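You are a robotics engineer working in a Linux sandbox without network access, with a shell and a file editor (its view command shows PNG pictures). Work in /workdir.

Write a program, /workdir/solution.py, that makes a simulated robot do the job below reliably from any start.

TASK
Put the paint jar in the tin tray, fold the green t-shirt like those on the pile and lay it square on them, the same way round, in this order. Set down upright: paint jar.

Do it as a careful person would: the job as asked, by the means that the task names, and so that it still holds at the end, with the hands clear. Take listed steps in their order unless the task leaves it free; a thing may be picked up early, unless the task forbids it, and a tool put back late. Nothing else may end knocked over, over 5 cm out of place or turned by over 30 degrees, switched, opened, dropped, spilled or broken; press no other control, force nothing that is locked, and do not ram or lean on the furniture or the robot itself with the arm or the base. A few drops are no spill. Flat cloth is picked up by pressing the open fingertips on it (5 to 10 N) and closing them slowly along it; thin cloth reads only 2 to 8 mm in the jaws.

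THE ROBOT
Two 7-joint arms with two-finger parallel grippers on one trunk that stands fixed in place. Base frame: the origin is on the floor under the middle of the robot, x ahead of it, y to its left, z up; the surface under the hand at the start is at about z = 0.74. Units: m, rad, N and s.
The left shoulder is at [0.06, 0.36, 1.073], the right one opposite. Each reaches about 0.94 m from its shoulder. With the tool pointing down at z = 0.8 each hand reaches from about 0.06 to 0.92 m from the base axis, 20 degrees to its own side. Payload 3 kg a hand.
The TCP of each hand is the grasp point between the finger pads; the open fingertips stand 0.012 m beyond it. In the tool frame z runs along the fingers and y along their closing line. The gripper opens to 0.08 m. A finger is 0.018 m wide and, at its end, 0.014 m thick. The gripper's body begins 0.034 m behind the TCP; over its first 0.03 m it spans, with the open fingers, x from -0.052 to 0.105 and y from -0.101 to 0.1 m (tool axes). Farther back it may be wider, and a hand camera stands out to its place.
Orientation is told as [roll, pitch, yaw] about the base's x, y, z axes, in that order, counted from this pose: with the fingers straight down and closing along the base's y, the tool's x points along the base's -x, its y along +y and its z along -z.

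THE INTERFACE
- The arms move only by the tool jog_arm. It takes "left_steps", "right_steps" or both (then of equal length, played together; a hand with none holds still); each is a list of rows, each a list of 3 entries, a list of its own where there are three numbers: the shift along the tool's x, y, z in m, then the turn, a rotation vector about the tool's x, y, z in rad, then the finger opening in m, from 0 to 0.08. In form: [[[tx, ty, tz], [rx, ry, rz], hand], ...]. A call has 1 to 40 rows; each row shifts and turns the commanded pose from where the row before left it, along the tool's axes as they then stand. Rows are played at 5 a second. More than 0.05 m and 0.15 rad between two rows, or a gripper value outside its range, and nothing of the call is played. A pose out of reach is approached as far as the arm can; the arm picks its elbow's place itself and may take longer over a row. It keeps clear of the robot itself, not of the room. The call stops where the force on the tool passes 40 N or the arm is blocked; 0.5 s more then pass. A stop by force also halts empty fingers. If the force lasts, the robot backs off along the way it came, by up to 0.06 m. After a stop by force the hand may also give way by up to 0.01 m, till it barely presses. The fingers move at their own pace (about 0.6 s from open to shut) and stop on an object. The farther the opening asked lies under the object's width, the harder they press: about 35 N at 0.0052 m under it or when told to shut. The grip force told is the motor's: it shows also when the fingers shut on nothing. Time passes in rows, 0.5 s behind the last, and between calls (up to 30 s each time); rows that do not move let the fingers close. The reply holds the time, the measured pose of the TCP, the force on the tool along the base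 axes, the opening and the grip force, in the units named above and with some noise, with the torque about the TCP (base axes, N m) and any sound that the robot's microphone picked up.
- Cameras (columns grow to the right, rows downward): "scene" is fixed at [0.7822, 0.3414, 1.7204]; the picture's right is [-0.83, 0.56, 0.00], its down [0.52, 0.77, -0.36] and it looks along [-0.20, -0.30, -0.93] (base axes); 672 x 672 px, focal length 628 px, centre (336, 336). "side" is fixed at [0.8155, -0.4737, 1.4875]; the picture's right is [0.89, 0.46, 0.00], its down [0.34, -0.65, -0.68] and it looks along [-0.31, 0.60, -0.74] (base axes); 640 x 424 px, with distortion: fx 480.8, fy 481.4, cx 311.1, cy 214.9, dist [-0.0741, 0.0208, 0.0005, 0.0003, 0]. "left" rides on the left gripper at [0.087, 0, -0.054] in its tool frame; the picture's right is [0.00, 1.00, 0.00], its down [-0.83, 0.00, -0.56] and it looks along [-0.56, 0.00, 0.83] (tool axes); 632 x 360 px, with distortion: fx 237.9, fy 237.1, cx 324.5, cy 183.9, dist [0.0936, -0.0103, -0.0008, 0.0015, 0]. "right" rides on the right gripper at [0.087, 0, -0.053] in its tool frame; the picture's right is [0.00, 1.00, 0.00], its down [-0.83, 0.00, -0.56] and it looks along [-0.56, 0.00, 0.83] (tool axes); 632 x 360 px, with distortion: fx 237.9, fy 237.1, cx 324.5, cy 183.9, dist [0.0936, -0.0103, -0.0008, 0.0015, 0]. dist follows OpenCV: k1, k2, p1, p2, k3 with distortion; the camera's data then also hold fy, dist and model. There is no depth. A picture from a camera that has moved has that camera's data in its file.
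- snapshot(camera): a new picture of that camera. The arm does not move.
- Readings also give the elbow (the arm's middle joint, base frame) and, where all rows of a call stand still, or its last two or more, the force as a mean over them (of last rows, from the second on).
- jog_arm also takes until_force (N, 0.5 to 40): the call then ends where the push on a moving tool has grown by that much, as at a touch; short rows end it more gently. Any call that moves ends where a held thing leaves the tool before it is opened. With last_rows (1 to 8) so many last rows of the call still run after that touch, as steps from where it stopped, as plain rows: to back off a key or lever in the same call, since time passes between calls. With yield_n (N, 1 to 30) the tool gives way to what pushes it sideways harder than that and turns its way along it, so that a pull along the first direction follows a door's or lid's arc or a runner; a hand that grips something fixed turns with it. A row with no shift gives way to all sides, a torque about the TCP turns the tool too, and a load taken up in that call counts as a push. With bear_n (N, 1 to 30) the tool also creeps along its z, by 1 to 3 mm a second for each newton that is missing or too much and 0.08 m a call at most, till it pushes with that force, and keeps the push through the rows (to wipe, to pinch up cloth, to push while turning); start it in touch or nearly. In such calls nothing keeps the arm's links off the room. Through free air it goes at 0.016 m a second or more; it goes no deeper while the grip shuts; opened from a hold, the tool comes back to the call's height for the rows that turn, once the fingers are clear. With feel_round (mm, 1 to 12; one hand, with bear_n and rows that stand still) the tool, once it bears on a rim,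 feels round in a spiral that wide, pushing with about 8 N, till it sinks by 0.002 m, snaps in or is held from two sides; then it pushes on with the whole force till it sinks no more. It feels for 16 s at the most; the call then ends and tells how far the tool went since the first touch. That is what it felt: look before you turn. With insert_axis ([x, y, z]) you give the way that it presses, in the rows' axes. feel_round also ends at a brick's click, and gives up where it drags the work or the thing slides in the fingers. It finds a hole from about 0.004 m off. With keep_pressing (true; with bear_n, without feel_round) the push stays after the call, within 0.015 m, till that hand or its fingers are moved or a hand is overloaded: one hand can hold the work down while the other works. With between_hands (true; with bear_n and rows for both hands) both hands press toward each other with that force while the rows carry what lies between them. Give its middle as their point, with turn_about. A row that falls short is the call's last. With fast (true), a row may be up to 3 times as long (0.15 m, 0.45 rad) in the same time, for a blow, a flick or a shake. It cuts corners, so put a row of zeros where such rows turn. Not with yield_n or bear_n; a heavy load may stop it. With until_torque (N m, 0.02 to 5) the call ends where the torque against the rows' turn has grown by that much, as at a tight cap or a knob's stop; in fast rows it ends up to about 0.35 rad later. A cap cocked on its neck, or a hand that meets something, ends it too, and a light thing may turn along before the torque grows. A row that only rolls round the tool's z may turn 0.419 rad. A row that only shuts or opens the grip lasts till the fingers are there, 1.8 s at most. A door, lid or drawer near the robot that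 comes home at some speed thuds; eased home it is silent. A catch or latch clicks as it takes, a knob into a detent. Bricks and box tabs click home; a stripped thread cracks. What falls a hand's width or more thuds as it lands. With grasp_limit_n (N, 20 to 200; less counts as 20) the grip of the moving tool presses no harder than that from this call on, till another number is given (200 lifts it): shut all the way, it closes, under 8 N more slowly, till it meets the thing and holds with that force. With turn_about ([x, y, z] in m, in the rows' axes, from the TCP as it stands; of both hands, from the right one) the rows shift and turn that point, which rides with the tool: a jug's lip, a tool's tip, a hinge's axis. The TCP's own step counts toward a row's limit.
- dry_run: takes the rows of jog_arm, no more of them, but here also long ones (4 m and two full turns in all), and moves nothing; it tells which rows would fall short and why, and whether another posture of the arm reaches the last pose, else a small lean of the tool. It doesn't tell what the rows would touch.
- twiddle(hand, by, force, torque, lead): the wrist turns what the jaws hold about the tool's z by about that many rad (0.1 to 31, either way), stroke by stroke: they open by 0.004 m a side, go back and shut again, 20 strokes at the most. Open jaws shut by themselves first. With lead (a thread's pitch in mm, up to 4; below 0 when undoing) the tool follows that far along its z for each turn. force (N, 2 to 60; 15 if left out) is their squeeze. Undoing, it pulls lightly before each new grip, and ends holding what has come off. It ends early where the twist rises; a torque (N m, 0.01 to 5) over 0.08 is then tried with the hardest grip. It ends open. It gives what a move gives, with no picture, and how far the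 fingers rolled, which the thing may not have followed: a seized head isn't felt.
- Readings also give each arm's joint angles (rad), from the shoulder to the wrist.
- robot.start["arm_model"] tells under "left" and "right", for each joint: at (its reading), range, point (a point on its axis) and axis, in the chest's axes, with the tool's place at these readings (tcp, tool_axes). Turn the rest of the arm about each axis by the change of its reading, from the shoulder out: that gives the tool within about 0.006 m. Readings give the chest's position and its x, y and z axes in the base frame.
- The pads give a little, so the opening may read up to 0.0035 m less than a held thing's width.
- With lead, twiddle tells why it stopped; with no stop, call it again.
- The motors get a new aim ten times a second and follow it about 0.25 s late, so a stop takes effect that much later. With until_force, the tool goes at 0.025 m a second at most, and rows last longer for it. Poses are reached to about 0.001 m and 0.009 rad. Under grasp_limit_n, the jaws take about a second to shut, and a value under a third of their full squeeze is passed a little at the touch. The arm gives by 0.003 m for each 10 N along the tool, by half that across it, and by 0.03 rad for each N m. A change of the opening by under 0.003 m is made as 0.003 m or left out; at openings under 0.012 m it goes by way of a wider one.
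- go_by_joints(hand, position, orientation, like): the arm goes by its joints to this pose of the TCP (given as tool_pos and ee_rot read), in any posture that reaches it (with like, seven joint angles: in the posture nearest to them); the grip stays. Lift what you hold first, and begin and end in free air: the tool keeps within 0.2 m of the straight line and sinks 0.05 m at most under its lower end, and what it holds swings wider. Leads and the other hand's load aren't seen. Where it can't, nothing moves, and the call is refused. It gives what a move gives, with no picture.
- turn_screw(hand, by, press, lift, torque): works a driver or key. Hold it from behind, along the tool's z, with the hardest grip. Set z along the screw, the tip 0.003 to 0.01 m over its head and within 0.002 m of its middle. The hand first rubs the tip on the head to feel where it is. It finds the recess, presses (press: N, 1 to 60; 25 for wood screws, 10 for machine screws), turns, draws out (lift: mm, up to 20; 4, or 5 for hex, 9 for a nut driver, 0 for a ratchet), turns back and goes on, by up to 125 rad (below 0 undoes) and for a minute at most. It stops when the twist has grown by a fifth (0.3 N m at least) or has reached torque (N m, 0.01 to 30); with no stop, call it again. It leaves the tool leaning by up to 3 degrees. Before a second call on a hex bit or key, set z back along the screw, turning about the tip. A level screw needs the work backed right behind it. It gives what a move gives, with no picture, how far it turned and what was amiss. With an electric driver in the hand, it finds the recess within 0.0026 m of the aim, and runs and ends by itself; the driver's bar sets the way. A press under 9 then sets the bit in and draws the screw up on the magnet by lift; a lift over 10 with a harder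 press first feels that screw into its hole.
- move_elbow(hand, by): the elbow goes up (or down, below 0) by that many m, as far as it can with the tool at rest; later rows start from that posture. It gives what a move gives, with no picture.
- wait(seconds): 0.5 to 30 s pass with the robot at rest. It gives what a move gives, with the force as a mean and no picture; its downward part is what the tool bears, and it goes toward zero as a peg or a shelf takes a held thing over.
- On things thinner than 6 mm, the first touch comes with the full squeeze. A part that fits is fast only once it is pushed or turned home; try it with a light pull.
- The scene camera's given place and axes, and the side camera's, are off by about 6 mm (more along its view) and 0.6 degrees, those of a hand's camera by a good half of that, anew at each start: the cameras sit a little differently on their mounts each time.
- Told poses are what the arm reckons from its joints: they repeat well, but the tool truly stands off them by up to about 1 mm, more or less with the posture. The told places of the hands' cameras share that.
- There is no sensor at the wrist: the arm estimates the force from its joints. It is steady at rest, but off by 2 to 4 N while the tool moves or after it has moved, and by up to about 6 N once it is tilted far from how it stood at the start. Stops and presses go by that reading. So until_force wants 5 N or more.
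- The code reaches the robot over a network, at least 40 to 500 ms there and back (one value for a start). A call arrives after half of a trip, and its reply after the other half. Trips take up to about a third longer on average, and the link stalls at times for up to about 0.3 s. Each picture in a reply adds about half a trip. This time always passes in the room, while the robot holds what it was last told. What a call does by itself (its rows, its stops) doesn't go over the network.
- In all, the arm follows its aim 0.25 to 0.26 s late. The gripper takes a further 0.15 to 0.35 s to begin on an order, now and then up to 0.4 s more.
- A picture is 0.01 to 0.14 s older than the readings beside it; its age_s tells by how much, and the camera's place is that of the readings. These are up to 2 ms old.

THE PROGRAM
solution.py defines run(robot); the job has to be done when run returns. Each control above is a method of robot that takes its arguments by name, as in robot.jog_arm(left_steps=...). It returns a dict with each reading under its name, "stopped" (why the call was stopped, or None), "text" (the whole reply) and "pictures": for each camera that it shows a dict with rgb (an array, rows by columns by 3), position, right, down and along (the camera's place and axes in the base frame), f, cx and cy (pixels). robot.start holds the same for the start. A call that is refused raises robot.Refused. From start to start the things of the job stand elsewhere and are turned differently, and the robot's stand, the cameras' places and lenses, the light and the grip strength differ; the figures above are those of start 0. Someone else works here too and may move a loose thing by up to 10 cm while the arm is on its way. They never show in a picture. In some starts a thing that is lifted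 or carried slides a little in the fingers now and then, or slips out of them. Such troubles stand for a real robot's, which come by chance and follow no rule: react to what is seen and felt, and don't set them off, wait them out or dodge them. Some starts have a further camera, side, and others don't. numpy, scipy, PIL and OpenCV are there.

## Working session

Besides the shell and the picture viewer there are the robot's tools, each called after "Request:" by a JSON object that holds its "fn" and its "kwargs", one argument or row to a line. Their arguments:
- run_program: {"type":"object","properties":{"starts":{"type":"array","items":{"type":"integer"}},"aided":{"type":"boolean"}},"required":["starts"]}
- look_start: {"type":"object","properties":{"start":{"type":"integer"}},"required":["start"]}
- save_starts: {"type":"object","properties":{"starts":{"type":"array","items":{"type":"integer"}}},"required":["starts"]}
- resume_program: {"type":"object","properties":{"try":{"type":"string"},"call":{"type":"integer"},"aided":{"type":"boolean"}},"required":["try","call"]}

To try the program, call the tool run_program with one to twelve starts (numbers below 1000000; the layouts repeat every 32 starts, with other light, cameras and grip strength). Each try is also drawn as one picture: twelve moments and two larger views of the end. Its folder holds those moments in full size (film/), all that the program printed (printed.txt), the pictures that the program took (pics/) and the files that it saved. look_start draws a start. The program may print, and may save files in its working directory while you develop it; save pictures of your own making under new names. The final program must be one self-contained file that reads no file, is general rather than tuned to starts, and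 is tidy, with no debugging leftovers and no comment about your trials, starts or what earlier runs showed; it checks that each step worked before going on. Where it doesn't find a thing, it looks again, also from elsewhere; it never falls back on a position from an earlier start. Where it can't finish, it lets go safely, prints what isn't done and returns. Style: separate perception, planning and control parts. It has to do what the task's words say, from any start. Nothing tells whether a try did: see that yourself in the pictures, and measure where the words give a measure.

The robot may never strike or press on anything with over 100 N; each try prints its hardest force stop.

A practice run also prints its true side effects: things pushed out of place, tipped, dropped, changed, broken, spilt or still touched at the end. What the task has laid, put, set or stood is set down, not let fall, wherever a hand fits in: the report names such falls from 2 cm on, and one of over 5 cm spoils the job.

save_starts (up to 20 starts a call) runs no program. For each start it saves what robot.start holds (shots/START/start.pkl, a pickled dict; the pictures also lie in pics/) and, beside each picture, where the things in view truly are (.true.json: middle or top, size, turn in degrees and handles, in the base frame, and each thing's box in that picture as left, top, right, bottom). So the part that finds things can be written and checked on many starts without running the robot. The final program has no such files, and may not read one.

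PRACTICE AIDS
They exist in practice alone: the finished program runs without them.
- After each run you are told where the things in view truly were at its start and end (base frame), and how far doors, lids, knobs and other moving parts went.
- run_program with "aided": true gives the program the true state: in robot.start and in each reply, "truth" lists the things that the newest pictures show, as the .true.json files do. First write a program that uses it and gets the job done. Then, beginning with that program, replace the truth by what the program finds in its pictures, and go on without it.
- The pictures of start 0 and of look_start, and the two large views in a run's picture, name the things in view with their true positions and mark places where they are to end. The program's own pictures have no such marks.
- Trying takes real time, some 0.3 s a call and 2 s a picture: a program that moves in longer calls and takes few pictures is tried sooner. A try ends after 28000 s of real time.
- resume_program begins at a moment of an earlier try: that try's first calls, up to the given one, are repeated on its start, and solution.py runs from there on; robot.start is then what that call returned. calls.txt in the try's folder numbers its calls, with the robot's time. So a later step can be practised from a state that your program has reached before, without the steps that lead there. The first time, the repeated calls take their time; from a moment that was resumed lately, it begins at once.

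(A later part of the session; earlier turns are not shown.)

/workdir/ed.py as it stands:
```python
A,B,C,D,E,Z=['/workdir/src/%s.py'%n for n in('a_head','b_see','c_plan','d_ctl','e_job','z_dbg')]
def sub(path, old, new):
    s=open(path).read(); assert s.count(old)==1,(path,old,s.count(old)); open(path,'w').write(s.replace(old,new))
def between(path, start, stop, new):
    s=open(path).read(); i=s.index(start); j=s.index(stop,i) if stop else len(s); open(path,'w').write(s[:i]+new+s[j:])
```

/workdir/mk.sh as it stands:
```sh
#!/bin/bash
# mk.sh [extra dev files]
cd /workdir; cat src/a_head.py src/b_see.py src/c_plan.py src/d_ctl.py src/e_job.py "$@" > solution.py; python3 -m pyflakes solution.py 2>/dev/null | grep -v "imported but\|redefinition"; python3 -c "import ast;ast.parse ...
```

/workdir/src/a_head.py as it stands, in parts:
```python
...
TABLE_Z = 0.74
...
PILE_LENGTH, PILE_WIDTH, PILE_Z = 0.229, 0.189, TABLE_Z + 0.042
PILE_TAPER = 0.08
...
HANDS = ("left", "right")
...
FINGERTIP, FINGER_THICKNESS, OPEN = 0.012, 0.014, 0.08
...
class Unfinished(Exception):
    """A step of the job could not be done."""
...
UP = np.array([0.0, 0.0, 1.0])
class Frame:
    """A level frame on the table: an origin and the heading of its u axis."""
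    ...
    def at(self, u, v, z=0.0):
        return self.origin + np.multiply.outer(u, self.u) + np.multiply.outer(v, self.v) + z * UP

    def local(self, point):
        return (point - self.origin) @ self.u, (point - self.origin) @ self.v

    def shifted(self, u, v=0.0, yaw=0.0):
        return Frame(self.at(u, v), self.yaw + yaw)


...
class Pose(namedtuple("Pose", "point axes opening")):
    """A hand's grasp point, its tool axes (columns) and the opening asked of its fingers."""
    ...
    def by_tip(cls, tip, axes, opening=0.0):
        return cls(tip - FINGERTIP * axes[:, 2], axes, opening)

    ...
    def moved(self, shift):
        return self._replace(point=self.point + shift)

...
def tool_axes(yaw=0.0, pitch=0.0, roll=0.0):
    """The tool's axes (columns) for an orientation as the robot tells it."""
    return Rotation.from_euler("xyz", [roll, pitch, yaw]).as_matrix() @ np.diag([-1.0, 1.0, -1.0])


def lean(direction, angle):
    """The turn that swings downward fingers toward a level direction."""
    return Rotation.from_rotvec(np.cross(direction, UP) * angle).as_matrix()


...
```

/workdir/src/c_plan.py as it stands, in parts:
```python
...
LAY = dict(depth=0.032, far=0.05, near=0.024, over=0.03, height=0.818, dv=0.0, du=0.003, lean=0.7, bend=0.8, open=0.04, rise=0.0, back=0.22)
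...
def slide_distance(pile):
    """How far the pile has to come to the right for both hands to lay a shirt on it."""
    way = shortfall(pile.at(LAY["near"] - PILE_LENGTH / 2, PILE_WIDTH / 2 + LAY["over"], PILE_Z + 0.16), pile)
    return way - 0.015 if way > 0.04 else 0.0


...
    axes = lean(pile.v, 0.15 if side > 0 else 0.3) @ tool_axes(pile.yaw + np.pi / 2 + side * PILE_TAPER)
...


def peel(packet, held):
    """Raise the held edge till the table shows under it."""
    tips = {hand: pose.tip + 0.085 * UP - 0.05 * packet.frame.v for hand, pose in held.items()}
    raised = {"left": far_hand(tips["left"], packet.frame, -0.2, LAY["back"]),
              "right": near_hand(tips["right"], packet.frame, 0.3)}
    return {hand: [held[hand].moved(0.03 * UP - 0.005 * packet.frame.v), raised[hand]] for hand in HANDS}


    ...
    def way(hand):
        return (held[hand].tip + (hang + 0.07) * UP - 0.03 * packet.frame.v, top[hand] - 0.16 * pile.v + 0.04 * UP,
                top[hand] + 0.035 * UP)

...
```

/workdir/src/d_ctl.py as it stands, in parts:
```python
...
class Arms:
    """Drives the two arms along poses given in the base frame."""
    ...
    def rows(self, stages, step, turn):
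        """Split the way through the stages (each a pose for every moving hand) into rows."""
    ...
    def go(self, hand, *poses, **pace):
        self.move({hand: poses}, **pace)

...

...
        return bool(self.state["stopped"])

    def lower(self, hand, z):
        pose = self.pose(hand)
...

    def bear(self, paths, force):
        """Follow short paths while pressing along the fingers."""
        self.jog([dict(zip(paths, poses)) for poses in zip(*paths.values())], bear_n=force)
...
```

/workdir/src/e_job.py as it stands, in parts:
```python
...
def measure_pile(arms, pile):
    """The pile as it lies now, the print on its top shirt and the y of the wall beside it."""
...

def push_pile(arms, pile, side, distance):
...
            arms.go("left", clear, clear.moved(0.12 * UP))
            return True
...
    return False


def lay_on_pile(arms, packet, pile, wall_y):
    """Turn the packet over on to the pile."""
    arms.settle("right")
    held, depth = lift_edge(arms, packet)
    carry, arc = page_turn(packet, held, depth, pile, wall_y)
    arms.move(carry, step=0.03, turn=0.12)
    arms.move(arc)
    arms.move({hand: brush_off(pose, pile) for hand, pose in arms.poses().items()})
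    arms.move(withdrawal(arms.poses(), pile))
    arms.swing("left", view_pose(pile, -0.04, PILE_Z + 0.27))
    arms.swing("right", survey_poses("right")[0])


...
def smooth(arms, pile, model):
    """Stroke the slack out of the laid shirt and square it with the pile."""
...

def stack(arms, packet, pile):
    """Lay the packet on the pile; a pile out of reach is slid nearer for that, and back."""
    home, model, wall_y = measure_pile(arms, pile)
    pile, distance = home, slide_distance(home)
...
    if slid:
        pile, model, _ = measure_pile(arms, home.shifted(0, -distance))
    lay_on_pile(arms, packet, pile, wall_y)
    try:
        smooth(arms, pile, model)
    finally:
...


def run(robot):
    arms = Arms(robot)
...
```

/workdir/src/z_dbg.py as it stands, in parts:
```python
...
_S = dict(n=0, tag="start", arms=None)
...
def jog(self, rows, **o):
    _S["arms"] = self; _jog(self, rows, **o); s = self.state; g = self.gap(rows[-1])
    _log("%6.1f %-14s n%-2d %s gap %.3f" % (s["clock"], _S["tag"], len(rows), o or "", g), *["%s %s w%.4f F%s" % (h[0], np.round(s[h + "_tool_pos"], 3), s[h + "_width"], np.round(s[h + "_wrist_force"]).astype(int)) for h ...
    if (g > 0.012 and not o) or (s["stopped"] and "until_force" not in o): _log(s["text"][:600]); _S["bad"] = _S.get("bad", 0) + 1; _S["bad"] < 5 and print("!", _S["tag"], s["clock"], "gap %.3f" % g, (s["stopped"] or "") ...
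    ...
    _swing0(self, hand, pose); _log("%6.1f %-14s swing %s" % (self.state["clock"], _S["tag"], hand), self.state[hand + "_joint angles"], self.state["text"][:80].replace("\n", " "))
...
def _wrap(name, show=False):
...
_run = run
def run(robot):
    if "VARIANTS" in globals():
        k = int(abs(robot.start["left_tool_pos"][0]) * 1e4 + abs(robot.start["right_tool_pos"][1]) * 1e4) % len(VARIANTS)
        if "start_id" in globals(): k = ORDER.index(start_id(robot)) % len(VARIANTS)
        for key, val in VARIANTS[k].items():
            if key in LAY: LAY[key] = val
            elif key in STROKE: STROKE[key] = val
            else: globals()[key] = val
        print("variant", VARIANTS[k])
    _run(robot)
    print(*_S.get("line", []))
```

```bash
cd /workdir && python3 - <<'E'
exec(open('/workdir/ed.py').read())
sub(D,'''    def lower(self, hand, z):
        """Lower a hand gently to a height; tells whether it touched something on the way."""
        pose = self.pose(hand)
        self.jog(self.rows([{hand: pose.moved((z - pose.point[2]) * UP)}], 0.005, 0.14), until_force=7)
        return bool(self.state["stopped"])
''','''    def feel(self, hand, pose):
        """Go gently to a pose close by; tells whether the hand touched something on the way."""
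        self.jog(self.rows([{hand: pose}], 0.005, 0.14), until_force=7)
        return bool(self.state["stopped"])

    def lower(self, hand, z):
        pose = self.pose(hand)
        return self.feel(hand, pose.moved((z - pose.point[2]) * UP))
''')
between(C,'def pile_push(','def peel(','''def beside_pile(pile, side, gap):
    """The open hand with its fingertips a gap away from the pile's left (1) or right (-1) side."""
    axes = lean(pile.v, 0.15 if side > 0 else 0.3) @ tool_axes(pile.yaw + np.pi / 2 + side * PILE_TAPER)
    return Pose.by_tip(pile.at(0, side * (PILE_WIDTH / 2 + 0.006 + gap), TABLE_Z + 0.008), axes, OPEN)


''')
between(E,'def push_pile(','def lay_on_pile(','''def push_pile(arms, pile, side, distance):
    """Slide the pile along the table with two fingertips; tells whether they found room beside it."""
    for gap in (0.008, 0.018) if side > 0 else (0.035, 0.05):
        beside = beside_pile(pile, side, gap)
        above = beside.moved(0.07 * UP)
        arms.go("left", above.moved(0.07 * UP - 0.05 * pile.v), above.moved(-0.025 * pile.v))
        if arms.feel("left", above):
            arms.go("left", arms.pose("left").moved(-0.002 * pile.v))
        if not arms.lower("left", beside.point[2]):
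            arms.go("left", beside_pile(pile, side, -distance), step=0.006)
            clear = beside_pile(pile, side, 0.015 - distance)
            arms.go("left", clear, clear.moved(0.12 * UP))
            return True
        arms.go("left", arms.pose("left").moved(0.03 * UP - 0.005 * pile.v))
    return False


''')
between(E,'def stack(','def run(','''def stack(arms, packet, pile):
    """Lay the packet on the pile; a pile out of reach is slid nearer for that, and back."""
    home, model, wall_y = measure_pile(arms, pile)
    pile, distance = home, slide_distance(home)
    slid = distance > 0 and push_pile(arms, home, 1, distance)
    if slid:
        pile, model, _ = measure_pile(arms, home.shifted(0, -distance))
    lay_on_pile(arms, packet, pile, wall_y)
    try:
        smooth(arms, pile, model)
    finally:
        if slid and not push_pile(arms, pile, -1, pile.local(home.origin)[1]):
            raise Unfinished("the pile could not be slid back")


''')
s=open(Z).read()
s=s.replace('Arms.look, Arms.jog, Arms.swing = look, jog, swing','''_move0 = Arms.move
def move(self, *a, **k):
    _move0(self, *a, **k)
    if _S["tag"] == "lay_on_pile" and "truth" in self.robot.start and globals().get("STAGES"):
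        _S["m"] = _S.get("m", 0) + 1
        if _S["m"] <= 3:
            r = self.robot.snapshot(camera="scene"); pickle.dump((r["truth"], {h: self.pose(h).tip for h in HANDS}), open("s%d.pkl" % _S["m"], "wb"))
Arms.look, Arms.jog, Arms.swing, Arms.move = look, jog, swing, move''')
open(Z,'w').write(s)
E
cat > dev/t.py <<'E'
STAGES = True
ORDER = [20, 23, 30, 6, 19, 26, 1, 21, 10, 29, 28, 59]
VARIANTS = [dict(over=0.05, dv=0.0)]
E
./mk.sh src/z_dbg.py dev/ids.py dev/t.py; tail -5 dev/ids.py | cut -c1-300 | tail -4; grep -c "59:" dev/ids.py; sed -n 1,40p vv.py
```

```text
IDS = {3: [0.8822, 0.1288, 1.7033, 0.6329, 0.2813, 1.0465], 181: [0.6938, 0.0109, 1.7416, 0.4582, 0.267, 1.0206], 245: [0.7286, 0.113, 1.7401, 0.577, 0.3016, 1.0774], 23: [0.9027, 0.1491, 1.7425, 0.5676, 0.2758, 0.9829], 277: [0.6734, 0.3822, 1.712, 0.5725, 0.2914, 1.0574], 8: [0.7888, 0.1936, 1.712
def start_id(robot):
    k = np.array(list(robot.start["pictures"]["scene"]["position"]) + list(robot.start["left_tool_pos"]))
    return min(IDS, key=lambda n: np.abs(k - IDS[n]).sum())
0
import sys, cv2, pickle, numpy as np, glob
exec(open('src/a_head.py').read()+open('src/b_see.py').read())
# vv.py run names [starts]; names: strip packet pile0 pile1 pile-1 ...
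run=sys.argv[1] if sys.argv[1]!='last' else sorted(glob.glob('runs/*'))[-1][5:8]
names=sys.argv[2].split(','); dirs=sorted(glob.glob('runs/%s_*'%run),key=lambda d:int(d.split('start')[-1]))
if len(sys.argv)>3: dirs=[d for d in dirs if d.split('start')[-1] in sys.argv[3].split(',')]
k=min(6,len(dirs)); N=250 if k>4 else 380; cols=[]
for d in dirs:
  col=[]
  for name in names:
    try:
        fr=pickle.load(open(d+'/frames.pkl','rb'))
        if name=='strip': f,F,uc,r,z=sorted(glob.glob(d+'/v*_fold_sides.pkl'))[-1],fr['bring_in_reach'],0.22,0.26,0.746
        elif name=='packet': f,F,uc,r,z=sorted(glob.glob(d+'/v*_fold_in_half.pkl'))[-1],fr['fold_in_half'],0.115,0.16,0.75
        else: f,F,uc,r,z=sorted(glob.glob(d+'/v*_smooth.pkl'))[int(name[4:])],fr['lay_on_pile'],0,0.16,0.797
        p=pickle.load(open(f,'rb'))[0]
    except Exception as e: col.append(np.zeros((N,N,3),np.uint8)); continue
    U,V=np.meshgrid(np.linspace(uc+r,uc-r,N),np.linspace(r,-r,N),indexing='ij')
    im=np.ascontiguousarray(cv2.remap(p['rgb'],*project(p,Frame(*F).at(U,V,z)),cv2.INTER_CUBIC)[...,::-1])
    im=np.clip(im*(130/max(30,np.median(im[...,1])))**0.8,0,255).astype(np.uint8)
    if name.startswith('pile'):
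        for v in (-0.0945,0.0945): im[::6,int((r-v)/(2*r)*N)]=(0,0,255)
        for u in (-0.1145,0.1145): im[int((r-u)/(2*r)*N),::6]=(0,0,255)
    cv2.putText(im,d.split('start')[-1]+' '+name,(3,15),0,0.45,(0,255,255),1); col.append(im)
  cols.append(np.vstack(col))
while len(cols)%k: cols.append(0*cols[0])
cv2.imwrite('tmp/a.png',np.vstack([np.hstack(cols[i:i+k]) for i in range(0,len(cols),k)]))
```

```bash
cd /workdir && cat > dev/t.py <<'E'
STAGES = True
LAY.update(over=0.05, dv=0.0)
E
./mk.sh src/z_dbg.py dev/t.py
cat > ts.py <<'E'
import sys, pickle, numpy as np, glob
exec(open('src/a_head.py').read())
run=sys.argv[1] if sys.argv[1]!='last' else sorted(glob.glob('runs/*'))[-1][5:8]
def things(T): return T['things'] if isinstance(T,dict) else T
for d in sorted(glob.glob('runs/%s_*'%run),key=lambda d:int(d.split('start')[-1])):
    n=int(d.split('start')[-1]); P=None
    for f in sorted(glob.glob(d+'/t*_measure_pile.pkl'))[-1:]:
        p=max([t for t in things(pickle.load(open(f,'rb'))) if t['name']=='folded green t-shirt'],key=lambda t:t['centre'][2]); P=Frame(p['centre'],np.radians(p['yaw']+90))
    if P is None: continue
    out=["%3d"%n]
    for k in (1,2,3):
        try: T,tips=pickle.load(open(d+'/s%d.pkl'%k,'rb'))
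        except Exception: continue
        for s in [t for t in things(T) if t['name']=='green t-shirt'][:1]:
            L=lambda p:"%d,%d"%tuple(1000*np.array(P.local(np.array(p))))
            C=np.array([(*P.local(np.array(c)),c[2]-0.782) for c in s['corners']])*1000
            out+=['|','neck',L(s['neck']),'c',L(s['centre']),'v %d..%d'%(C[:,1].min(),C[:,1].max()), 'z %d..%d'%(C[:,2].min(),C[:,2].max())]
        if k==2: out+=['tips',L(tips['left']),L(tips['right'])]
    print(*out)
E
```

```text
(no output)
```

Request:
{"fn": "run_program", "kwargs": {
  "starts": [20,23,30,6,19,26,1,21,10,29,28,59],
  "aided": true
}}

```text
start 20: the program ran to its end; ended at 148 s after 85 calls; force stops 0; side effects: none; picture: runs/040_start20/film.png
truly, at the start (base frame, m): paint jar middle [0.787, 0.154, 0.764], turned 171.0 degrees; tin tray top [0.82, 0.343, 0.744], turned -57.0 degrees; green t-shirt middle [0.605, -0.183, 0.742], its own corners (two of the hem, then the upper outer ends) [[0.379, -0.357, 0.742], [0.368, -0.025, 0.742], [0.711, 0.073, 0.743], [0.729, -0.431, 0.743]], the middle of its top edge [0.808, -0.176, 0.742], 100% lying open; folded green t-shirt middle [0.516, 0.228, 0.771], turned -81.0 degrees; folded green t-shirt middle [0.518, 0.226, 0.75], turned -83.0 degrees; tin tray middle [0.82, 0.343, 0.75], turned -57.0 degrees
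truly, at the end (base frame, m): paint jar middle [0.817, 0.339, 0.768], turned 171.0 degrees; tin tray top [0.82, 0.343, 0.744], turned -57.0 degrees; green t-shirt middle [0.506, 0.224, 0.793], its own corners (two of the hem, then the upper outer ends) [[0.568, 0.297, 0.783], [0.599, 0.156, 0.786], [0.526, 0.265, 0.791], [0.512, 0.226, 0.783]], the middle of its top edge [0.617, 0.24, 0.783], 30% lying open; folded green t-shirt middle [0.516, 0.228, 0.771], turned -81.0 degrees; folded green t-shirt middle [0.518, 0.226, 0.75], turned -83.0 degrees
B(len 0.439 w 0.180 0.185) B(len 0.228 w 0.180 0.186)

start 23: the program ran to its end; ended at 164 s after 97 calls; force stops 0; side effects: none; picture: runs/040_start23/film.png
truly, at the start (base frame, m): paint jar middle [0.707, 0.155, 0.764], turned -31.0 degrees; tin tray top [0.85, 0.328, 0.744], turned -54.0 degrees; green t-shirt middle [0.675, -0.161, 0.742], its own corners (two of the hem, then the upper outer ends) [[0.443, -0.327, 0.742], [0.444, 0.006, 0.742], [0.79, 0.091, 0.743], [0.789, -0.414, 0.743]], the middle of its top edge [0.878, -0.162, 0.742], 100% lying open; folded green t-shirt middle [0.506, 0.234, 0.771], turned -82.0 degrees; folded green t-shirt middle [0.508, 0.231, 0.75], turned -85.0 degrees; tin tray middle [0.85, 0.328, 0.75], turned -54.0 degrees
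truly, at the end (base frame, m): paint jar middle [0.847, 0.327, 0.768], turned -31.0 degrees; tin tray top [0.85, 0.328, 0.744], turned -54.0 degrees; green t-shirt middle [0.49, 0.221, 0.793], its own corners (two of the hem, then the upper outer ends) [[0.552, 0.287, 0.785], [0.567, 0.149, 0.786], [0.547, 0.186, 0.787], [0.503, 0.205, 0.783]], the middle of its top edge [0.613, 0.245, 0.783], 31% lying open; folded green t-shirt middle [0.506, 0.234, 0.771], turned -82.0 degrees; folded green t-shirt middle [0.508, 0.231, 0.75], turned -85.0 degrees
B(len 0.438 w 0.177 0.181) B(len 0.237 w 0.182 0.184)

start 30: the program ran to its end; ended at 155 s after 86 calls; force stops 0; side effects: none; picture: runs/040_start30/film.png
truly, at the start (base frame, m): paint jar middle [0.715, 0.168, 0.764], turned -178.0 degrees; tin tray top [0.843, 0.34, 0.744], turned -130.0 degrees; green t-shirt middle [0.599, -0.161, 0.742], its own corners (two of the hem, then the upper outer ends) [[0.381, -0.344, 0.742], [0.355, -0.012, 0.742], [0.694, 0.1, 0.743], [0.733, -0.403, 0.743]], the middle of its top edge [0.801, -0.145, 0.742], 100% lying open; folded green t-shirt middle [0.529, 0.238, 0.771], turned -77.0 degrees; folded green t-shirt middle [0.531, 0.236, 0.75], turned -79.0 degrees; tin tray middle [0.843, 0.34, 0.75], turned -130.0 degrees
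truly, at the end (base frame, m): paint jar middle [0.843, 0.335, 0.768], turned -179.0 degrees; tin tray top [0.843, 0.34, 0.744], turned -130.0 degrees; green t-shirt middle [0.523, 0.231, 0.793], its own corners (two of the hem, then the upper outer ends) [[0.592, 0.326, 0.783], [0.616, 0.166, 0.787], [0.57, 0.204, 0.789], [0.55, 0.222, 0.783]], the middle of its top edge [0.633, 0.26, 0.783], 29% lying open; folded green t-shirt middle [0.529, 0.238, 0.771], turned -77.0 degrees; folded green t-shirt middle [0.531, 0.236, 0.75], turned -79.0 degrees
B(len 0.435 w 0.176 0.175) B(len 0.226 w 0.179 0.185)

start 6: the program ran to its end; ended at 148 s after 85 calls; force stops 0; side effects: none; picture: runs/040_start6/film.png
truly, at the start (base frame, m): paint jar middle [0.791, 0.128, 0.764], turned 72.0 degrees; tin tray top [0.811, 0.346, 0.744], turned -66.0 degrees; green t-shirt middle [0.639, -0.169, 0.742], its own corners (two of the hem, then the upper outer ends) [[0.447, -0.38, 0.742], [0.378, -0.054, 0.742], [0.699, 0.102, 0.743], [0.803, -0.392, 0.743]], the middle of its top edge [0.837, -0.127, 0.742], 100% lying open; folded green t-shirt middle [0.528, 0.242, 0.771], turned -99.0 degrees; folded green t-shirt middle [0.524, 0.229, 0.75], turned -102.0 degrees; tin tray middle [0.811, 0.346, 0.75], turned -66.0 degrees
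truly, at the end (base frame, m): paint jar middle [0.817, 0.352, 0.768], turned 72.0 degrees; tin tray top [0.811, 0.346, 0.744], turned -66.0 degrees; green t-shirt middle [0.521, 0.244, 0.793], its own corners (two of the hem, then the upper outer ends) [[0.622, 0.286, 0.787], [0.588, 0.15, 0.788], [0.564, 0.267, 0.791], [0.537, 0.211, 0.783]], the middle of its top edge [0.636, 0.221, 0.783], 30% lying open; folded green t-shirt middle [0.528, 0.242, 0.771], turned -99.0 degrees; folded green t-shirt middle [0.524, 0.229, 0.75], turned -102.0 degrees
B(len 0.438 w 0.180 0.183) B(len 0.228 w 0.188 0.183)

start 19: the program ran to its end; ended at 142 s after 85 calls; force stops 0; side effects: none; picture: runs/040_start19/film.png
truly, at the start (base frame, m): paint jar middle [0.795, 0.205, 0.764], turned -115.0 degrees; tin tray top [0.767, 0.369, 0.744], turned -86.0 degrees; green t-shirt middle [0.633, -0.155, 0.742], its own corners (two of the hem, then the upper outer ends) [[0.475, -0.393, 0.742], [0.357, -0.081, 0.742], [0.651, 0.122, 0.743], [0.829, -0.351, 0.743]], the middle of its top edge [0.822, -0.083, 0.742], 100% lying open; folded green t-shirt middle [0.486, 0.224, 0.771], turned -84.0 degrees; folded green t-shirt middle [0.488, 0.219, 0.75], turned -87.0 degrees; tin tray middle [0.767, 0.369, 0.75], turned -86.0 degrees
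truly, at the end (base frame, m): paint jar middle [0.767, 0.37, 0.768], turned -116.0 degrees; tin tray top [0.767, 0.369, 0.744], turned -86.0 degrees; green t-shirt middle [0.472, 0.218, 0.794], its own corners (two of the hem, then the upper outer ends) [[0.575, 0.257, 0.783], [0.579, 0.165, 0.785], [0.49, 0.217, 0.792], [0.516, 0.23, 0.783]], the middle of its top edge [0.578, 0.237, 0.794], 27% lying open; folded green t-shirt middle [0.486, 0.224, 0.771], turned -84.0 degrees; folded green t-shirt middle [0.488, 0.219, 0.75], turned -87.0 degrees
B(len 0.431 w 0.174 0.179) B(len 0.216 w 0.175 0.176)

start 26: the program ran to its end; ended at 157 s after 92 calls; force stops 0; side effects: none; picture: runs/040_start26/film.png
truly, at the start (base frame, m): paint jar middle [0.741, 0.125, 0.764], turned 115.0 degrees; tin tray top [0.786, 0.355, 0.744], turned -85.0 degrees; green t-shirt middle [0.622, -0.169, 0.742], its own corners (two of the hem, then the upper outer ends) [[0.374, -0.31, 0.742], [0.409, 0.021, 0.742], [0.763, 0.07, 0.743], [0.71, -0.432, 0.743]], the middle of its top edge [0.824, -0.19, 0.742], 100% lying open; folded green t-shirt middle [0.482, 0.374, 0.771], turned -99.0 degrees; folded green t-shirt middle [0.479, 0.36, 0.75], turned -101.0 degrees; tin tray middle [0.786, 0.355, 0.75], turned -85.0 degrees
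truly, at the end (base frame, m): paint jar middle [0.784, 0.36, 0.768], turned 123.0 degrees; tin tray top [0.786, 0.355, 0.744], turned -85.0 degrees; green t-shirt middle [0.472, 0.385, 0.794], its own corners (two of the hem, then the upper outer ends) [[0.587, 0.427, 0.784], [0.559, 0.301, 0.786], [0.514, 0.424, 0.794], [0.471, 0.346, 0.783]], the middle of its top edge [0.581, 0.378, 0.789], 27% lying open; folded green t-shirt middle [0.482, 0.374, 0.771], turned -99.0 degrees; folded green t-shirt middle [0.479, 0.36, 0.75], turned -101.0 degrees
B(len 0.442 w 0.176 0.181) B(len 0.222 w 0.182 0.181)

start 1: the program ran to its end; ended at 141 s after 88 calls; force stops 0; side effects: none; picture: runs/040_start1/film.png
truly, at the start (base frame, m): paint jar middle [0.612, 0.181, 0.764], turned -23.0 degrees; tin tray top [0.837, 0.258, 0.744], turned -104.0 degrees; green t-shirt middle [0.628, -0.182, 0.742], its own corners (two of the hem, then the upper outer ends) [[0.427, -0.384, 0.742], [0.372, -0.056, 0.742], [0.7, 0.086, 0.743], [0.783, -0.412, 0.743]], the middle of its top edge [0.828, -0.149, 0.742], 100% lying open; folded green t-shirt middle [0.538, 0.379, 0.771], turned -89.0 degrees; folded green t-shirt middle [0.537, 0.37, 0.75], turned -92.0 degrees; tin tray middle [0.837, 0.258, 0.75], turned -104.0 degrees
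truly, at the end (base frame, m): paint jar middle [0.838, 0.256, 0.768], turned -24.0 degrees; tin tray top [0.837, 0.258, 0.744], turned -104.0 degrees; green t-shirt middle [0.526, 0.378, 0.793], its own corners (two of the hem, then the upper outer ends) [[0.625, 0.478, 0.776], [0.611, 0.317, 0.787], [0.555, 0.353, 0.789], [0.567, 0.368, 0.783]], the middle of its top edge [0.638, 0.378, 0.783], 30% lying open; folded green t-shirt middle [0.538, 0.379, 0.771], turned -89.0 degrees; folded green t-shirt middle [0.537, 0.37, 0.75], turned -92.0 degrees
B(len 0.450 w 0.183 0.188) B(len 0.230 w 0.195 0.194)

start 21: the program ran to its end; ended at 140 s after 84 calls; force stops 0; side effects: none; picture: runs/040_start21/film.png
truly, at the start (base frame, m): paint jar middle [0.758, 0.176, 0.764], turned 106.0 degrees; tin tray top [0.853, 0.301, 0.744], turned -98.0 degrees; green t-shirt middle [0.608, -0.168, 0.742], its own corners (two of the hem, then the upper outer ends) [[0.387, -0.348, 0.742], [0.367, -0.016, 0.742], [0.706, 0.091, 0.743], [0.739, -0.412, 0.743]], the middle of its top edge [0.811, -0.155, 0.742], 100% lying open; folded green t-shirt middle [0.512, 0.299, 0.771], turned -81.0 degrees; folded green t-shirt middle [0.514, 0.297, 0.75], turned -83.0 degrees
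truly, at the end (base frame, m): paint jar middle [0.852, 0.305, 0.768], turned 106.0 degrees; tin tray top [0.853, 0.301, 0.744], turned -98.0 degrees; green t-shirt middle [0.497, 0.296, 0.792], its own corners (two of the hem, then the upper outer ends) [[0.579, 0.375, 0.783], [0.605, 0.24, 0.788], [0.522, 0.326, 0.79], [0.52, 0.27, 0.783]], the middle of its top edge [0.608, 0.321, 0.786], 29% lying open; folded green t-shirt middle [0.512, 0.299, 0.771], turned -81.0 degrees; folded green t-shirt middle [0.514, 0.297, 0.75], turned -83.0 degrees
B(len 0.434 w 0.181 0.183) B(len 0.217 w 0.183 0.183)

start 10: the program ran to its end; ended at 146 s after 85 calls; force stops 0; side effects: none; picture: runs/040_start10/film.png
truly, at the start (base frame, m): paint jar middle [0.675, 0.203, 0.764], turned -158.0 degrees; tin tray top [0.774, 0.399, 0.744], turned -118.0 degrees; green t-shirt middle [0.597, -0.113, 0.742], its own corners (two of the hem, then the upper outer ends) [[0.418, -0.335, 0.742], [0.329, -0.014, 0.742], [0.641, 0.16, 0.743], [0.775, -0.326, 0.743]], the middle of its top edge [0.792, -0.06, 0.742], 100% lying open; folded green t-shirt middle [0.481, 0.356, 0.771], turned -107.0 degrees; folded green t-shirt middle [0.477, 0.349, 0.75], turned -110.0 degrees; tin tray middle [0.774, 0.399, 0.75], turned -118.0 degrees
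truly, at the end (base frame, m): paint jar middle [0.777, 0.399, 0.768], turned -158.0 degrees; tin tray top [0.774, 0.399, 0.744], turned -118.0 degrees; green t-shirt middle [0.468, 0.361, 0.794], its own corners (two of the hem, then the upper outer ends) [[0.576, 0.374, 0.783], [0.546, 0.268, 0.788], [0.48, 0.367, 0.791], [0.467, 0.309, 0.783]], the middle of its top edge [0.576, 0.337, 0.79], 27% lying open; folded green t-shirt middle [0.481, 0.356, 0.771], turned -107.0 degrees; folded green t-shirt middle [0.477, 0.349, 0.75], turned -110.0 degrees
B(len 0.439 w 0.175 0.182) B(len 0.225 w 0.179 0.182)

start 29: the program ran to its end; ended at 168 s after 83 calls; force stops 0; side effects: none; picture: runs/040_start29/film.png
truly, at the start (base frame, m): paint jar middle [0.724, 0.197, 0.764], turned -137.0 degrees; tin tray top [0.811, 0.34, 0.744], turned -79.0 degrees; green t-shirt middle [0.668, -0.168, 0.742], its own corners (two of the hem, then the upper outer ends) [[0.435, -0.333, 0.742], [0.438, 0.0, 0.742], [0.785, 0.083, 0.743], [0.781, -0.422, 0.743]], the middle of its top edge [0.871, -0.17, 0.742], 100% lying open; folded green t-shirt middle [0.568, 0.385, 0.771], turned -78.0 degrees; folded green t-shirt middle [0.57, 0.383, 0.75], turned -81.0 degrees; tin tray middle [0.811, 0.34, 0.75], turned -79.0 degrees
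truly, at the end (base frame, m): paint jar middle [0.815, 0.338, 0.768], turned -137.0 degrees; tin tray top [0.811, 0.34, 0.744], turned -79.0 degrees; green t-shirt middle [0.565, 0.383, 0.792], its own corners (two of the hem, then the upper outer ends) [[0.655, 0.49, 0.775], [0.672, 0.328, 0.788], [0.583, 0.425, 0.791], [0.612, 0.364, 0.783]], the middle of its top edge [0.67, 0.405, 0.789], 29% lying open; folded green t-shirt middle [0.568, 0.385, 0.771], turned -78.0 degrees; folded green t-shirt middle [0.57, 0.383, 0.75], turned -81.0 degrees; tin tray middle [0.811, 0.34, 0.75], turned -79.0 degrees
B(len 0.438 w 0.176 0.184) B(len 0.220 w 0.179 0.183)

start 28: the program ran to its end; ended at 152 s after 86 calls; force stops 0; side effects: none; picture: runs/040_start28/film.png
truly, at the start (base frame, m): paint jar middle [0.674, 0.169, 0.764], turned 141.0 degrees; tin tray top [0.675, 0.388, 0.744], turned -114.0 degrees; green t-shirt middle [0.529, -0.177, 0.742], its own corners (two of the hem, then the upper outer ends) [[0.3, -0.347, 0.742], [0.295, -0.014, 0.742], [0.64, 0.077, 0.743], [0.648, -0.428, 0.743]], the middle of its top edge [0.732, -0.174, 0.742], 100% lying open; folded green t-shirt middle [0.43, 0.283, 0.771], turned -102.0 degrees; folded green t-shirt middle [0.427, 0.272, 0.75], turned -105.0 degrees; tin tray middle [0.675, 0.388, 0.75], turned -114.0 degrees
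truly, at the end (base frame, m): paint jar middle [0.678, 0.388, 0.768], turned 141.0 degrees; tin tray top [0.675, 0.388, 0.744], turned -114.0 degrees; green t-shirt middle [0.418, 0.276, 0.793], its own corners (two of the hem, then the upper outer ends) [[0.538, 0.312, 0.783], [0.499, 0.189, 0.787], [0.448, 0.306, 0.794], [0.411, 0.225, 0.783]], the middle of its top edge [0.527, 0.269, 0.789], 28% lying open; folded green t-shirt middle [0.43, 0.283, 0.771], turned -102.0 degrees; folded green t-shirt middle [0.427, 0.272, 0.75], turned -105.0 degrees; tin tray middle [0.675, 0.388, 0.75], turned -114.0 degrees
B(len 0.432 w 0.173 0.180) B(len 0.216 w 0.178 0.179)

start 59: the program ran to its end; ended at 190 s after 100 calls; force stops 0; side effects: none; picture: runs/040_start59/film.png
truly, at the start (base frame, m): paint jar middle [0.711, 0.314, 0.764], turned 139.0 degrees; tin tray top [0.839, 0.388, 0.744], turned -116.0 degrees; green t-shirt middle [0.669, -0.074, 0.742], its own corners (two of the hem, then the upper outer ends) [[0.436, -0.239, 0.742], [0.439, 0.094, 0.742], [0.786, 0.178, 0.743], [0.782, -0.327, 0.743]], the middle of its top edge [0.872, -0.075, 0.742], 100% lying open; folded green t-shirt middle [0.576, 0.492, 0.771], turned -81.0 degrees; folded green t-shirt middle [0.578, 0.49, 0.75], turned -84.0 degrees
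truly, at the end (base frame, m): paint jar middle [0.843, 0.394, 0.768], turned 138.0 degrees; tin tray top [0.839, 0.388, 0.744], turned -116.0 degrees; green t-shirt middle [0.585, 0.495, 0.792], its own corners (two of the hem, then the upper outer ends) [[0.669, 0.601, 0.767], [0.69, 0.419, 0.786], [0.61, 0.496, 0.792], [0.629, 0.496, 0.783]], the middle of its top edge [0.694, 0.499, 0.783], 30% lying open; folded green t-shirt middle [0.582, 0.497, 0.771], turned -82.0 degrees; folded green t-shirt middle [0.584, 0.504, 0.75], turned -82.0 degrees; tin tray middle [0.839, 0.388, 0.75], turned -116.0 degrees
B(len 0.434 w 0.189 0.179) B(len 0.217 w 0.188 0.184)
```

```bash
cd /workdir && python3 ts.py last; python3 tt.py last 0,-1; python3 vv.py last pile0,pile-1
```

```text
  1 | neck 98,161 c -11,117 v -12..167 z 1..181 | neck 99,7 c -11,10 v -60..114 z 7..28 tips 67,-59 -87,-59 | neck 100,6 c -11,6 v -92..120 z 7..26
  6 | neck 110,144 c -6,121 v -4..167 z 1..175 | neck 109,13 c -6,16 v -46..111 z 11..35 tips 67,-46 -86,-44 | neck 109,13 c -6,12 v -76..111 z 8..25
 10 | neck 97,139 c -15,104 v -48..153 z 1..163 | neck 98,24 c -14,10 v -54..103 z 8..37 tips 67,-51 -82,-50 | neck 96,22 c -14,6 v -80..102 z 13..28
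 19 | neck 97,132 c -12,105 v -8..146 z 1..178 | neck 96,34 c -14,11 v -51..100 z 8..19 tips 64,-46 -83,-45 | neck 94,30 c -15,7 v -83..99 z 9..27
 20 | neck 100,148 c -11,116 v 0..148 z 2..188 | neck 102,-8 c -12,0 v -68..103 z 17..38 tips 69,-54 -84,-56 | neck 101,-12 c -11,-7 v -102..104 z 9..28
 21 | neck 95,146 c -16,118 v -28..161 z 1..177 | neck 95,16 c -16,11 v -56..111 z 12..44 tips 66,-43 -81,-46 | neck 95,15 c -17,6 v -91..111 z 8..27
 23 | neck 101,135 c -20,112 v -33..159 z 3..160 | neck 106,0 c -19,0 v -58..96 z 1..33 tips 67,-51 -93,-53 | neck 104,-3 c -20,-7 v -91..101 z 3..28
 26 | neck 93,152 c -13,113 v -33..166 z 1..163 | neck 94,36 c -13,22 v -52..115 z 13..46 tips 63,-46 -86,-45 | neck 94,36 c -14,20 v -79..115 z 10..31
 28 | neck 96,132 c -11,102 v -59..151 z 1..177 | neck 95,32 c -13,6 v -60..98 z 18..49 tips 67,-50 -81,-48 | neck 95,30 c -13,4 v -86..101 z 15..33
 29 | neck 106,141 c -2,109 v -36..140 z 0..174 | neck 105,5 c -3,9 v -56..107 z 5..25 tips 70,-52 -77,-56 | neck 105,6 c -2,6 v -88..107 z 2..31
 30 | neck 103,140 c -9,110 v -33..152 z 4..185 | neck 101,-15 c -8,-5 v -69..94 z 21..44 tips 68,-53 -83,-55 | neck 101,-16 c -8,-12 v -110..97 z -5..28
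 59 | neck 106,154 c 1,118 v -8..155 z 1..191 | neck 112,-11 c 2,7 v -60..106 z 8..55 tips 75,-47 -74,-45 | neck 110,-12 c 2,0 v -109..106 z -4..39
  1 print  12, -1 -2.1 c -11,6 neck 100,6 top 41 u -99..90 v -92..120
  1 print  10,-16 -2.6 c -12,0 neck 99,-2 top 33 u -100..92 v -104..112
  6 print  17, 13 -9.9 c -6,12 neck 109,13 top 42 u -108..99 v -76..111
  6 print  16,-11 -13.5 c -7,0 neck 109,-3 top 31 u -108..96 v -97..101
 10 print   9,  7 -6.6 c -14,6 neck 96,22 top 39 u -120..88 v -80..102
 10 print   7, -3 -7.4 c -13,0 neck 96,9 top 34 u -118..86 v -91..97
 19 print  11, 13 -0.3 c -15,7 neck 94,30 top 40 u -113..88 v -83..99
 19 print   8,-13 -11.2 c -14,-4 neck 92,3 top 36 u -118..84 v -105..85
 20 print   7,-15  1.5 c -11,-7 neck 101,-12 top 39 u -102..94 v -102..104
 20 print   8,-12 -0.3 c -10,-2 neck 101,-3 top 37 u -101..92 v -102..110
 21 print   3,  8 -7.8 c -17,6 neck 95,15 top 41 u -118..86 v -91..111
 21 print   5, -7 -4.5 c -15,0 neck 98,6 top 37 u -117..88 v -97..104
 23 print  14, -8  3.4 c -20,-7 neck 104,-3 top 40 u -113..97 v -92..101
 23 print  17,-18 -3.2 c -17,-10 neck 107,-3 top 38 u -105..104 v -106..94
 26 print   4, 21 -6.1 c -14,20 neck 94,36 top 43 u -109..85 v -79..115
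 26 print   7, -2 -11.1 c -11,9 neck 97,19 top 40 u -106..87 v -85..108
 28 print   5, 15 -1.2 c -13,4 neck 95,30 top 41 u -102..90 v -86..101
 28 print   7,-14 -8.1 c -10,-9 neck 97,6 top 36 u -104..92 v -105..88
 29 print   9,  2 -13.2 c -2,6 neck 105,6 top 44 u -103..105 v -88..107
 29 print   9,-10 -6.5 c -3,-1 neck 103,-1 top 32 u -105..103 v -105..104
 30 print  15,-17  1.9 c -8,-12 neck 101,-16 top 45 u -92..90 v -110..97
 30 print  18, -6  5.2 c -7,-5 neck 106,-1 top 41 u -94..88 v -108..104
 59 print  20, -8 -6.7 c 2,0 neck 110,-12 top 40 u -95..106 v -109..106
 59 print  18,-16 -8.0 c 2,-3 neck 110,-17 top 35 u -99..106 v -111..103
```

View /workdir/tmp/a.png

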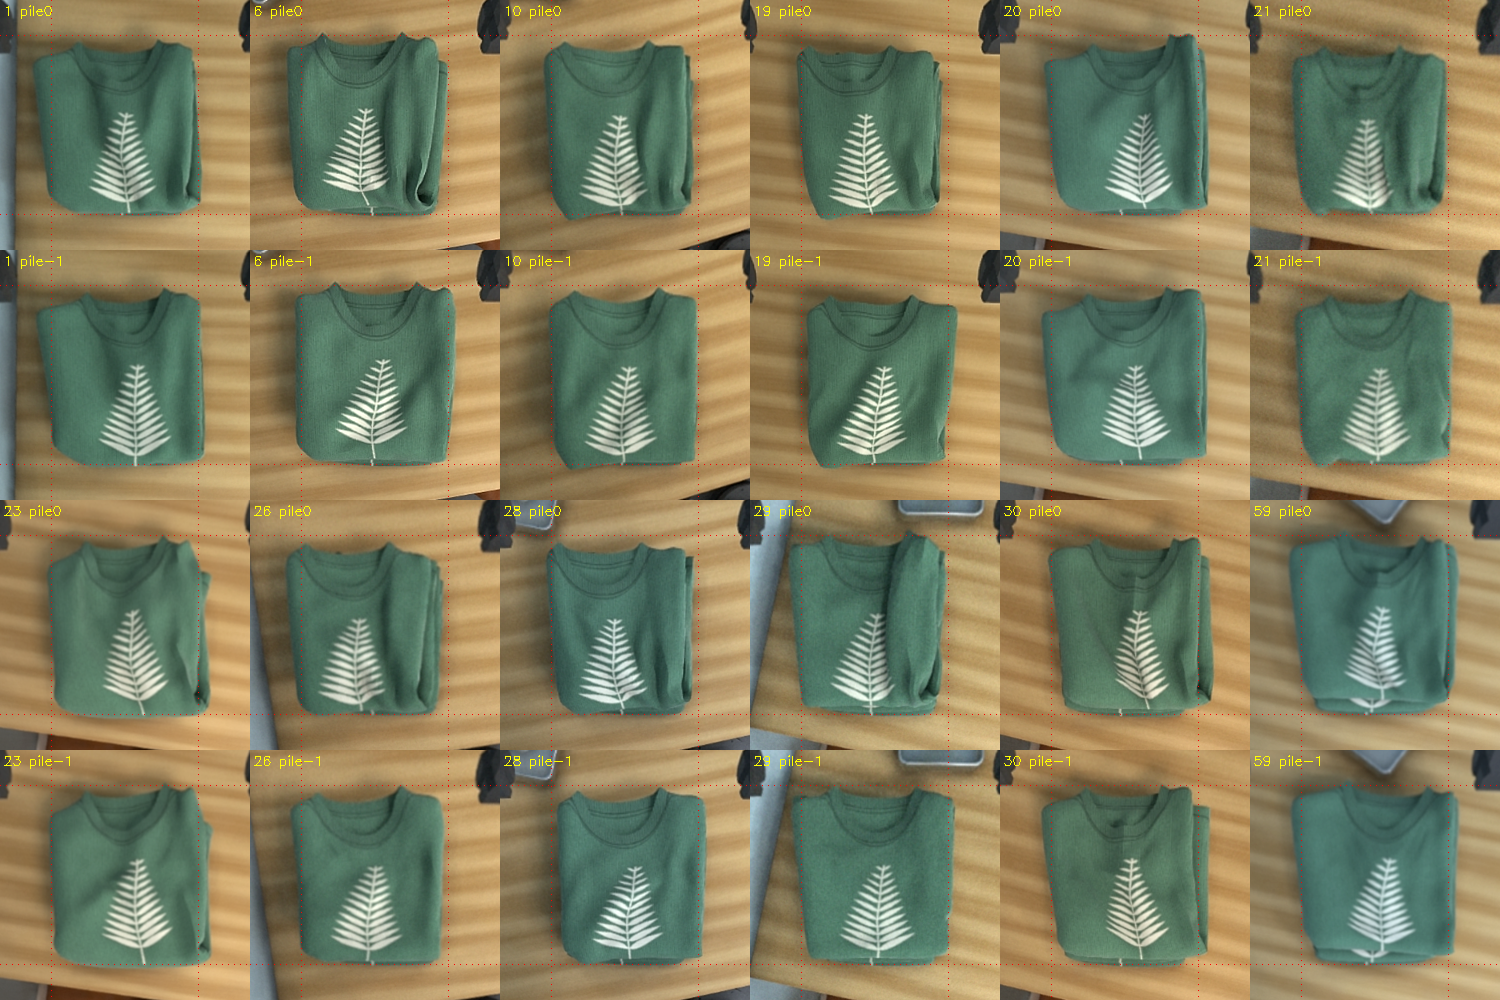

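```bash
cd /workdir && python3 - <<'E'
import pickle,glob,numpy as np
def things(f):
    T=pickle.load(open(f,'rb')); return T['things'] if isinstance(T,dict) else T
f=sorted(glob.glob('runs/040_start1/t*_smooth.pkl'))[-1]
for t in things(f):
    if 'shirt' in t['name']: print(t)
for run in ('035','038','040'):
  for d in sorted(glob.glob('runs/%s_*'%run),key=lambda d:int(d.split('start')[-1])):
    fs=sorted(glob.glob(d+'/t*_smooth.pkl'))
    if not fs: continue
    for t in things(fs[-1]):
        if t['name']=='green t-shirt': print(run,d.split('start')[-1],t.get('size'),t.get('yaw'),end=' ; ')
  print()
E
```

```text
{'name': 'green t-shirt', 'centre': [0.526, 0.378, 0.793], 'corners': [[0.632, 0.286, 0.799], [0.617, 0.493, 0.789], [0.439, 0.462, 0.796], [0.439, 0.273, 0.787]], 'top_z': 0.816, 'own_corners': [[0.625, 0.478, 0.776], [0.611, 0.317, 0.787], [0.555, 0.353, 0.789], [0.567, 0.368, 0.783]], 'lies_open': 0.3, 'neck': [0.638, 0.378, 0.783]}
{'name': 'folded green t-shirt', 'centre': [0.538, 0.379, 0.771], 'size': [0.189, 0.229, 0.021], 'yaw': -89.0, 'tilt': 0, 'foot_top_z': [0.761, 0.782]}
{'name': 'folded green t-shirt', 'centre': [0.537, 0.37, 0.75], 'size': [0.189, 0.229, 0.021], 'yaw': -92.0, 'tilt': 0, 'foot_top_z': [0.738, 0.762]}

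038 15 None None ; 038 20 None None ; 038 21 None None ; 038 23 None None ; 038 25 None None ; 038 27 None None ; 038 28 None None ; 038 30 None None ; 038 31 None None ; 
040 1 None None ; 040 6 None None ; 040 10 None None ; 040 19 None None ; 040 20 None None ; 040 21 None None ; 040 23 None None ; 040 26 None None ; 040 28 None None ; 040 29 None None ; 040 30 None None ; 040 59 None None ; 
```

```bash
cd /workdir && cat > tq.py <<'E'
import sys,pickle,glob,numpy as np,cv2
exec(open('src/a_head.py').read())
def things(f):
    T=pickle.load(open(f,'rb')); return T['things'] if isinstance(T,dict) else T
for run in sys.argv[1:]:
  if run=='last': run=sorted(glob.glob('runs/*'))[-1][5:8]
  R=[]
  for d in sorted(glob.glob('runs/%s_*'%run),key=lambda d:int(d.split('start')[-1])):
    fs=sorted(glob.glob(d+'/t*_smooth.pkl'))
    if not fs: continue
    T=things(fs[-1])
    p=max([t for t in things(sorted(glob.glob(d+'/t*_measure_pile.pkl'))[-1]) if t['name']=='folded green t-shirt'],key=lambda t:t['centre'][2]); P=Frame(p['centre'],np.radians(p['yaw']+90))
    for t in T:
        if t['name']=='green t-shirt':
            C=np.array([P.local(np.array(c)) for c in t['corners']])*1000
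            q=[C[np.argmax(C@np.array(s))] for s in ((1,1),(1,-1),(-1,1),(-1,-1))]
            r=np.array(q).ravel(); w=cv2.minAreaRect(C.astype(np.float32))[1]
            row=np.r_[r,min(w),max(w),np.ptp(C[:,1]),np.ptp(C[:,0]),1000*np.array(P.local(np.array(t['neck']))),1000*(t['top_z']-0.782)]; R.append(row)
            print("%3s FL %4d %4d FR %4d %4d NL %4d %4d NR %4d %4d rect %3d %3d ext %3d %3d neck %4d %4d top %d"%(d.split('start')[-1],*row))
  R=np.array(R); print("avg FL %4d %4d FR %4d %4d NL %4d %4d NR %4d %4d rect %3d %3d ext %3d %3d neck %4d %4d top %d"%tuple(R.mean(0))); print(" sd FL %4d %4d FR %4d %4d NL %4d %4d NR %4d %4d rect %3d %3d ext %3d %3d neck %4d %4d top %d"%tuple(R.std(0)))
E
python3 tq.py 038 040
```

```text
 15 FL   90   92 FR   81 -110 NL -100   77 NR -102  -94 rect 189 203 ext 203 192 neck   96    6 top 35
 20 FL   71   82 FR   77 -122 NL  -98   69 NR  -92 -117 rect 170 205 ext 205 176 neck   97    4 top 35
 21 FL  101   86 FR   87 -112 NL -107   66 NR -103  -99 rect 198 207 ext 198 209 neck   95   -3 top 32
 23 FL   94   93 FR  100  -84 NL  -96   85 NR -100  -96 rect 181 203 ext 190 200 neck  106   -2 top 33
 25 FL   82   96 FR   91 -110 NL -108   69 NR  -94 -104 rect 192 207 ext 207 199 neck  102    4 top 37
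 27 FL  102   95 FR  103  -86 NL -101   83 NR  -99  -91 rect 182 205 ext 187 205 neck  110   -1 top 43
 28 FL   90   88 FR   94  -85 NL -117   56 NR -102  -92 rect 173 208 ext 180 212 neck   96   10 top 35
 30 FL   90  104 FR   97 -104 NL  -91   80 NR  -90  -96 rect 188 209 ext 208 189 neck  105   -2 top 34
 31 FL   68  100 FR   90  -90 NL -129   69 NR  -98 -111 rect 192 200 ext 212 220 neck   92    4 top 31
avg FL   88   93 FR   91 -100 NL -105   73 NR  -98 -100 rect 185 205 ext 199 200 neck  100    2 top 35
 sd FL   11    6 FR    7   13 NL   11    8 NR    4    8 rect   8   2 ext  10  12 neck    5    4 top 3
  1 FL   80  112 FR   92  -94 NL  -97   84 NR -100 -104 rect 193 207 ext 216 193 neck   99   -2 top 33
  6 FL   96  101 FR   96  -97 NL  -90   98 NR -108  -88 rect 198 205 ext 198 204 neck  109   -3 top 31
 10 FL   84   97 FR   86  -91 NL -118   72 NR -108  -87 rect 189 202 ext 189 204 neck   96    9 top 34
 19 FL   84   85 FR   81 -105 NL -118   66 NR -106  -88 rect 190 202 ext 190 203 neck   92    3 top 36
 20 FL   77  110 FR   92 -102 NL -101   77 NR -101 -100 rect 193 213 ext 212 194 neck  101   -3 top 37
 21 FL   79  104 FR   88  -95 NL -117   74 NR -103  -97 rect 198 201 ext 202 205 neck   98    6 top 37
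 23 FL   82   94 FR  104  -89 NL -105   76 NR -102 -106 rect 184 208 ext 201 209 neck  107   -3 top 38
 26 FL   84  108 FR   87  -85 NL  -96   90 NR -106  -83 rect 193 193 ext 193 193 neck   97   19 top 40
 28 FL   92   88 FR   91 -105 NL  -98   77 NR -104  -96 rect 193 196 ext 193 196 neck   97    6 top 36
 29 FL  103  104 FR   90 -105 NL -105   79 NR  -98  -90 rect 206 210 ext 209 208 neck  103   -1 top 32
 30 FL   85  104 FR   88 -108 NL  -88   79 NR  -94 -103 rect 183 212 ext 213 183 neck  106   -1 top 41
 59 FL  106  103 FR   99 -111 NL  -91   75 NR  -99  -97 rect 198 214 ext 214 206 neck  110  -17 top 35
avg FL   88  101 FR   91  -99 NL -102   79 NR -103  -95 rect 193 205 ext 203 200 neck  101    0 top 36
 sd FL    9    8 FR    5    7 NL   10    7 NR    3    7 rect   6   6 ext   9   7 neck    5    8 top 2
```

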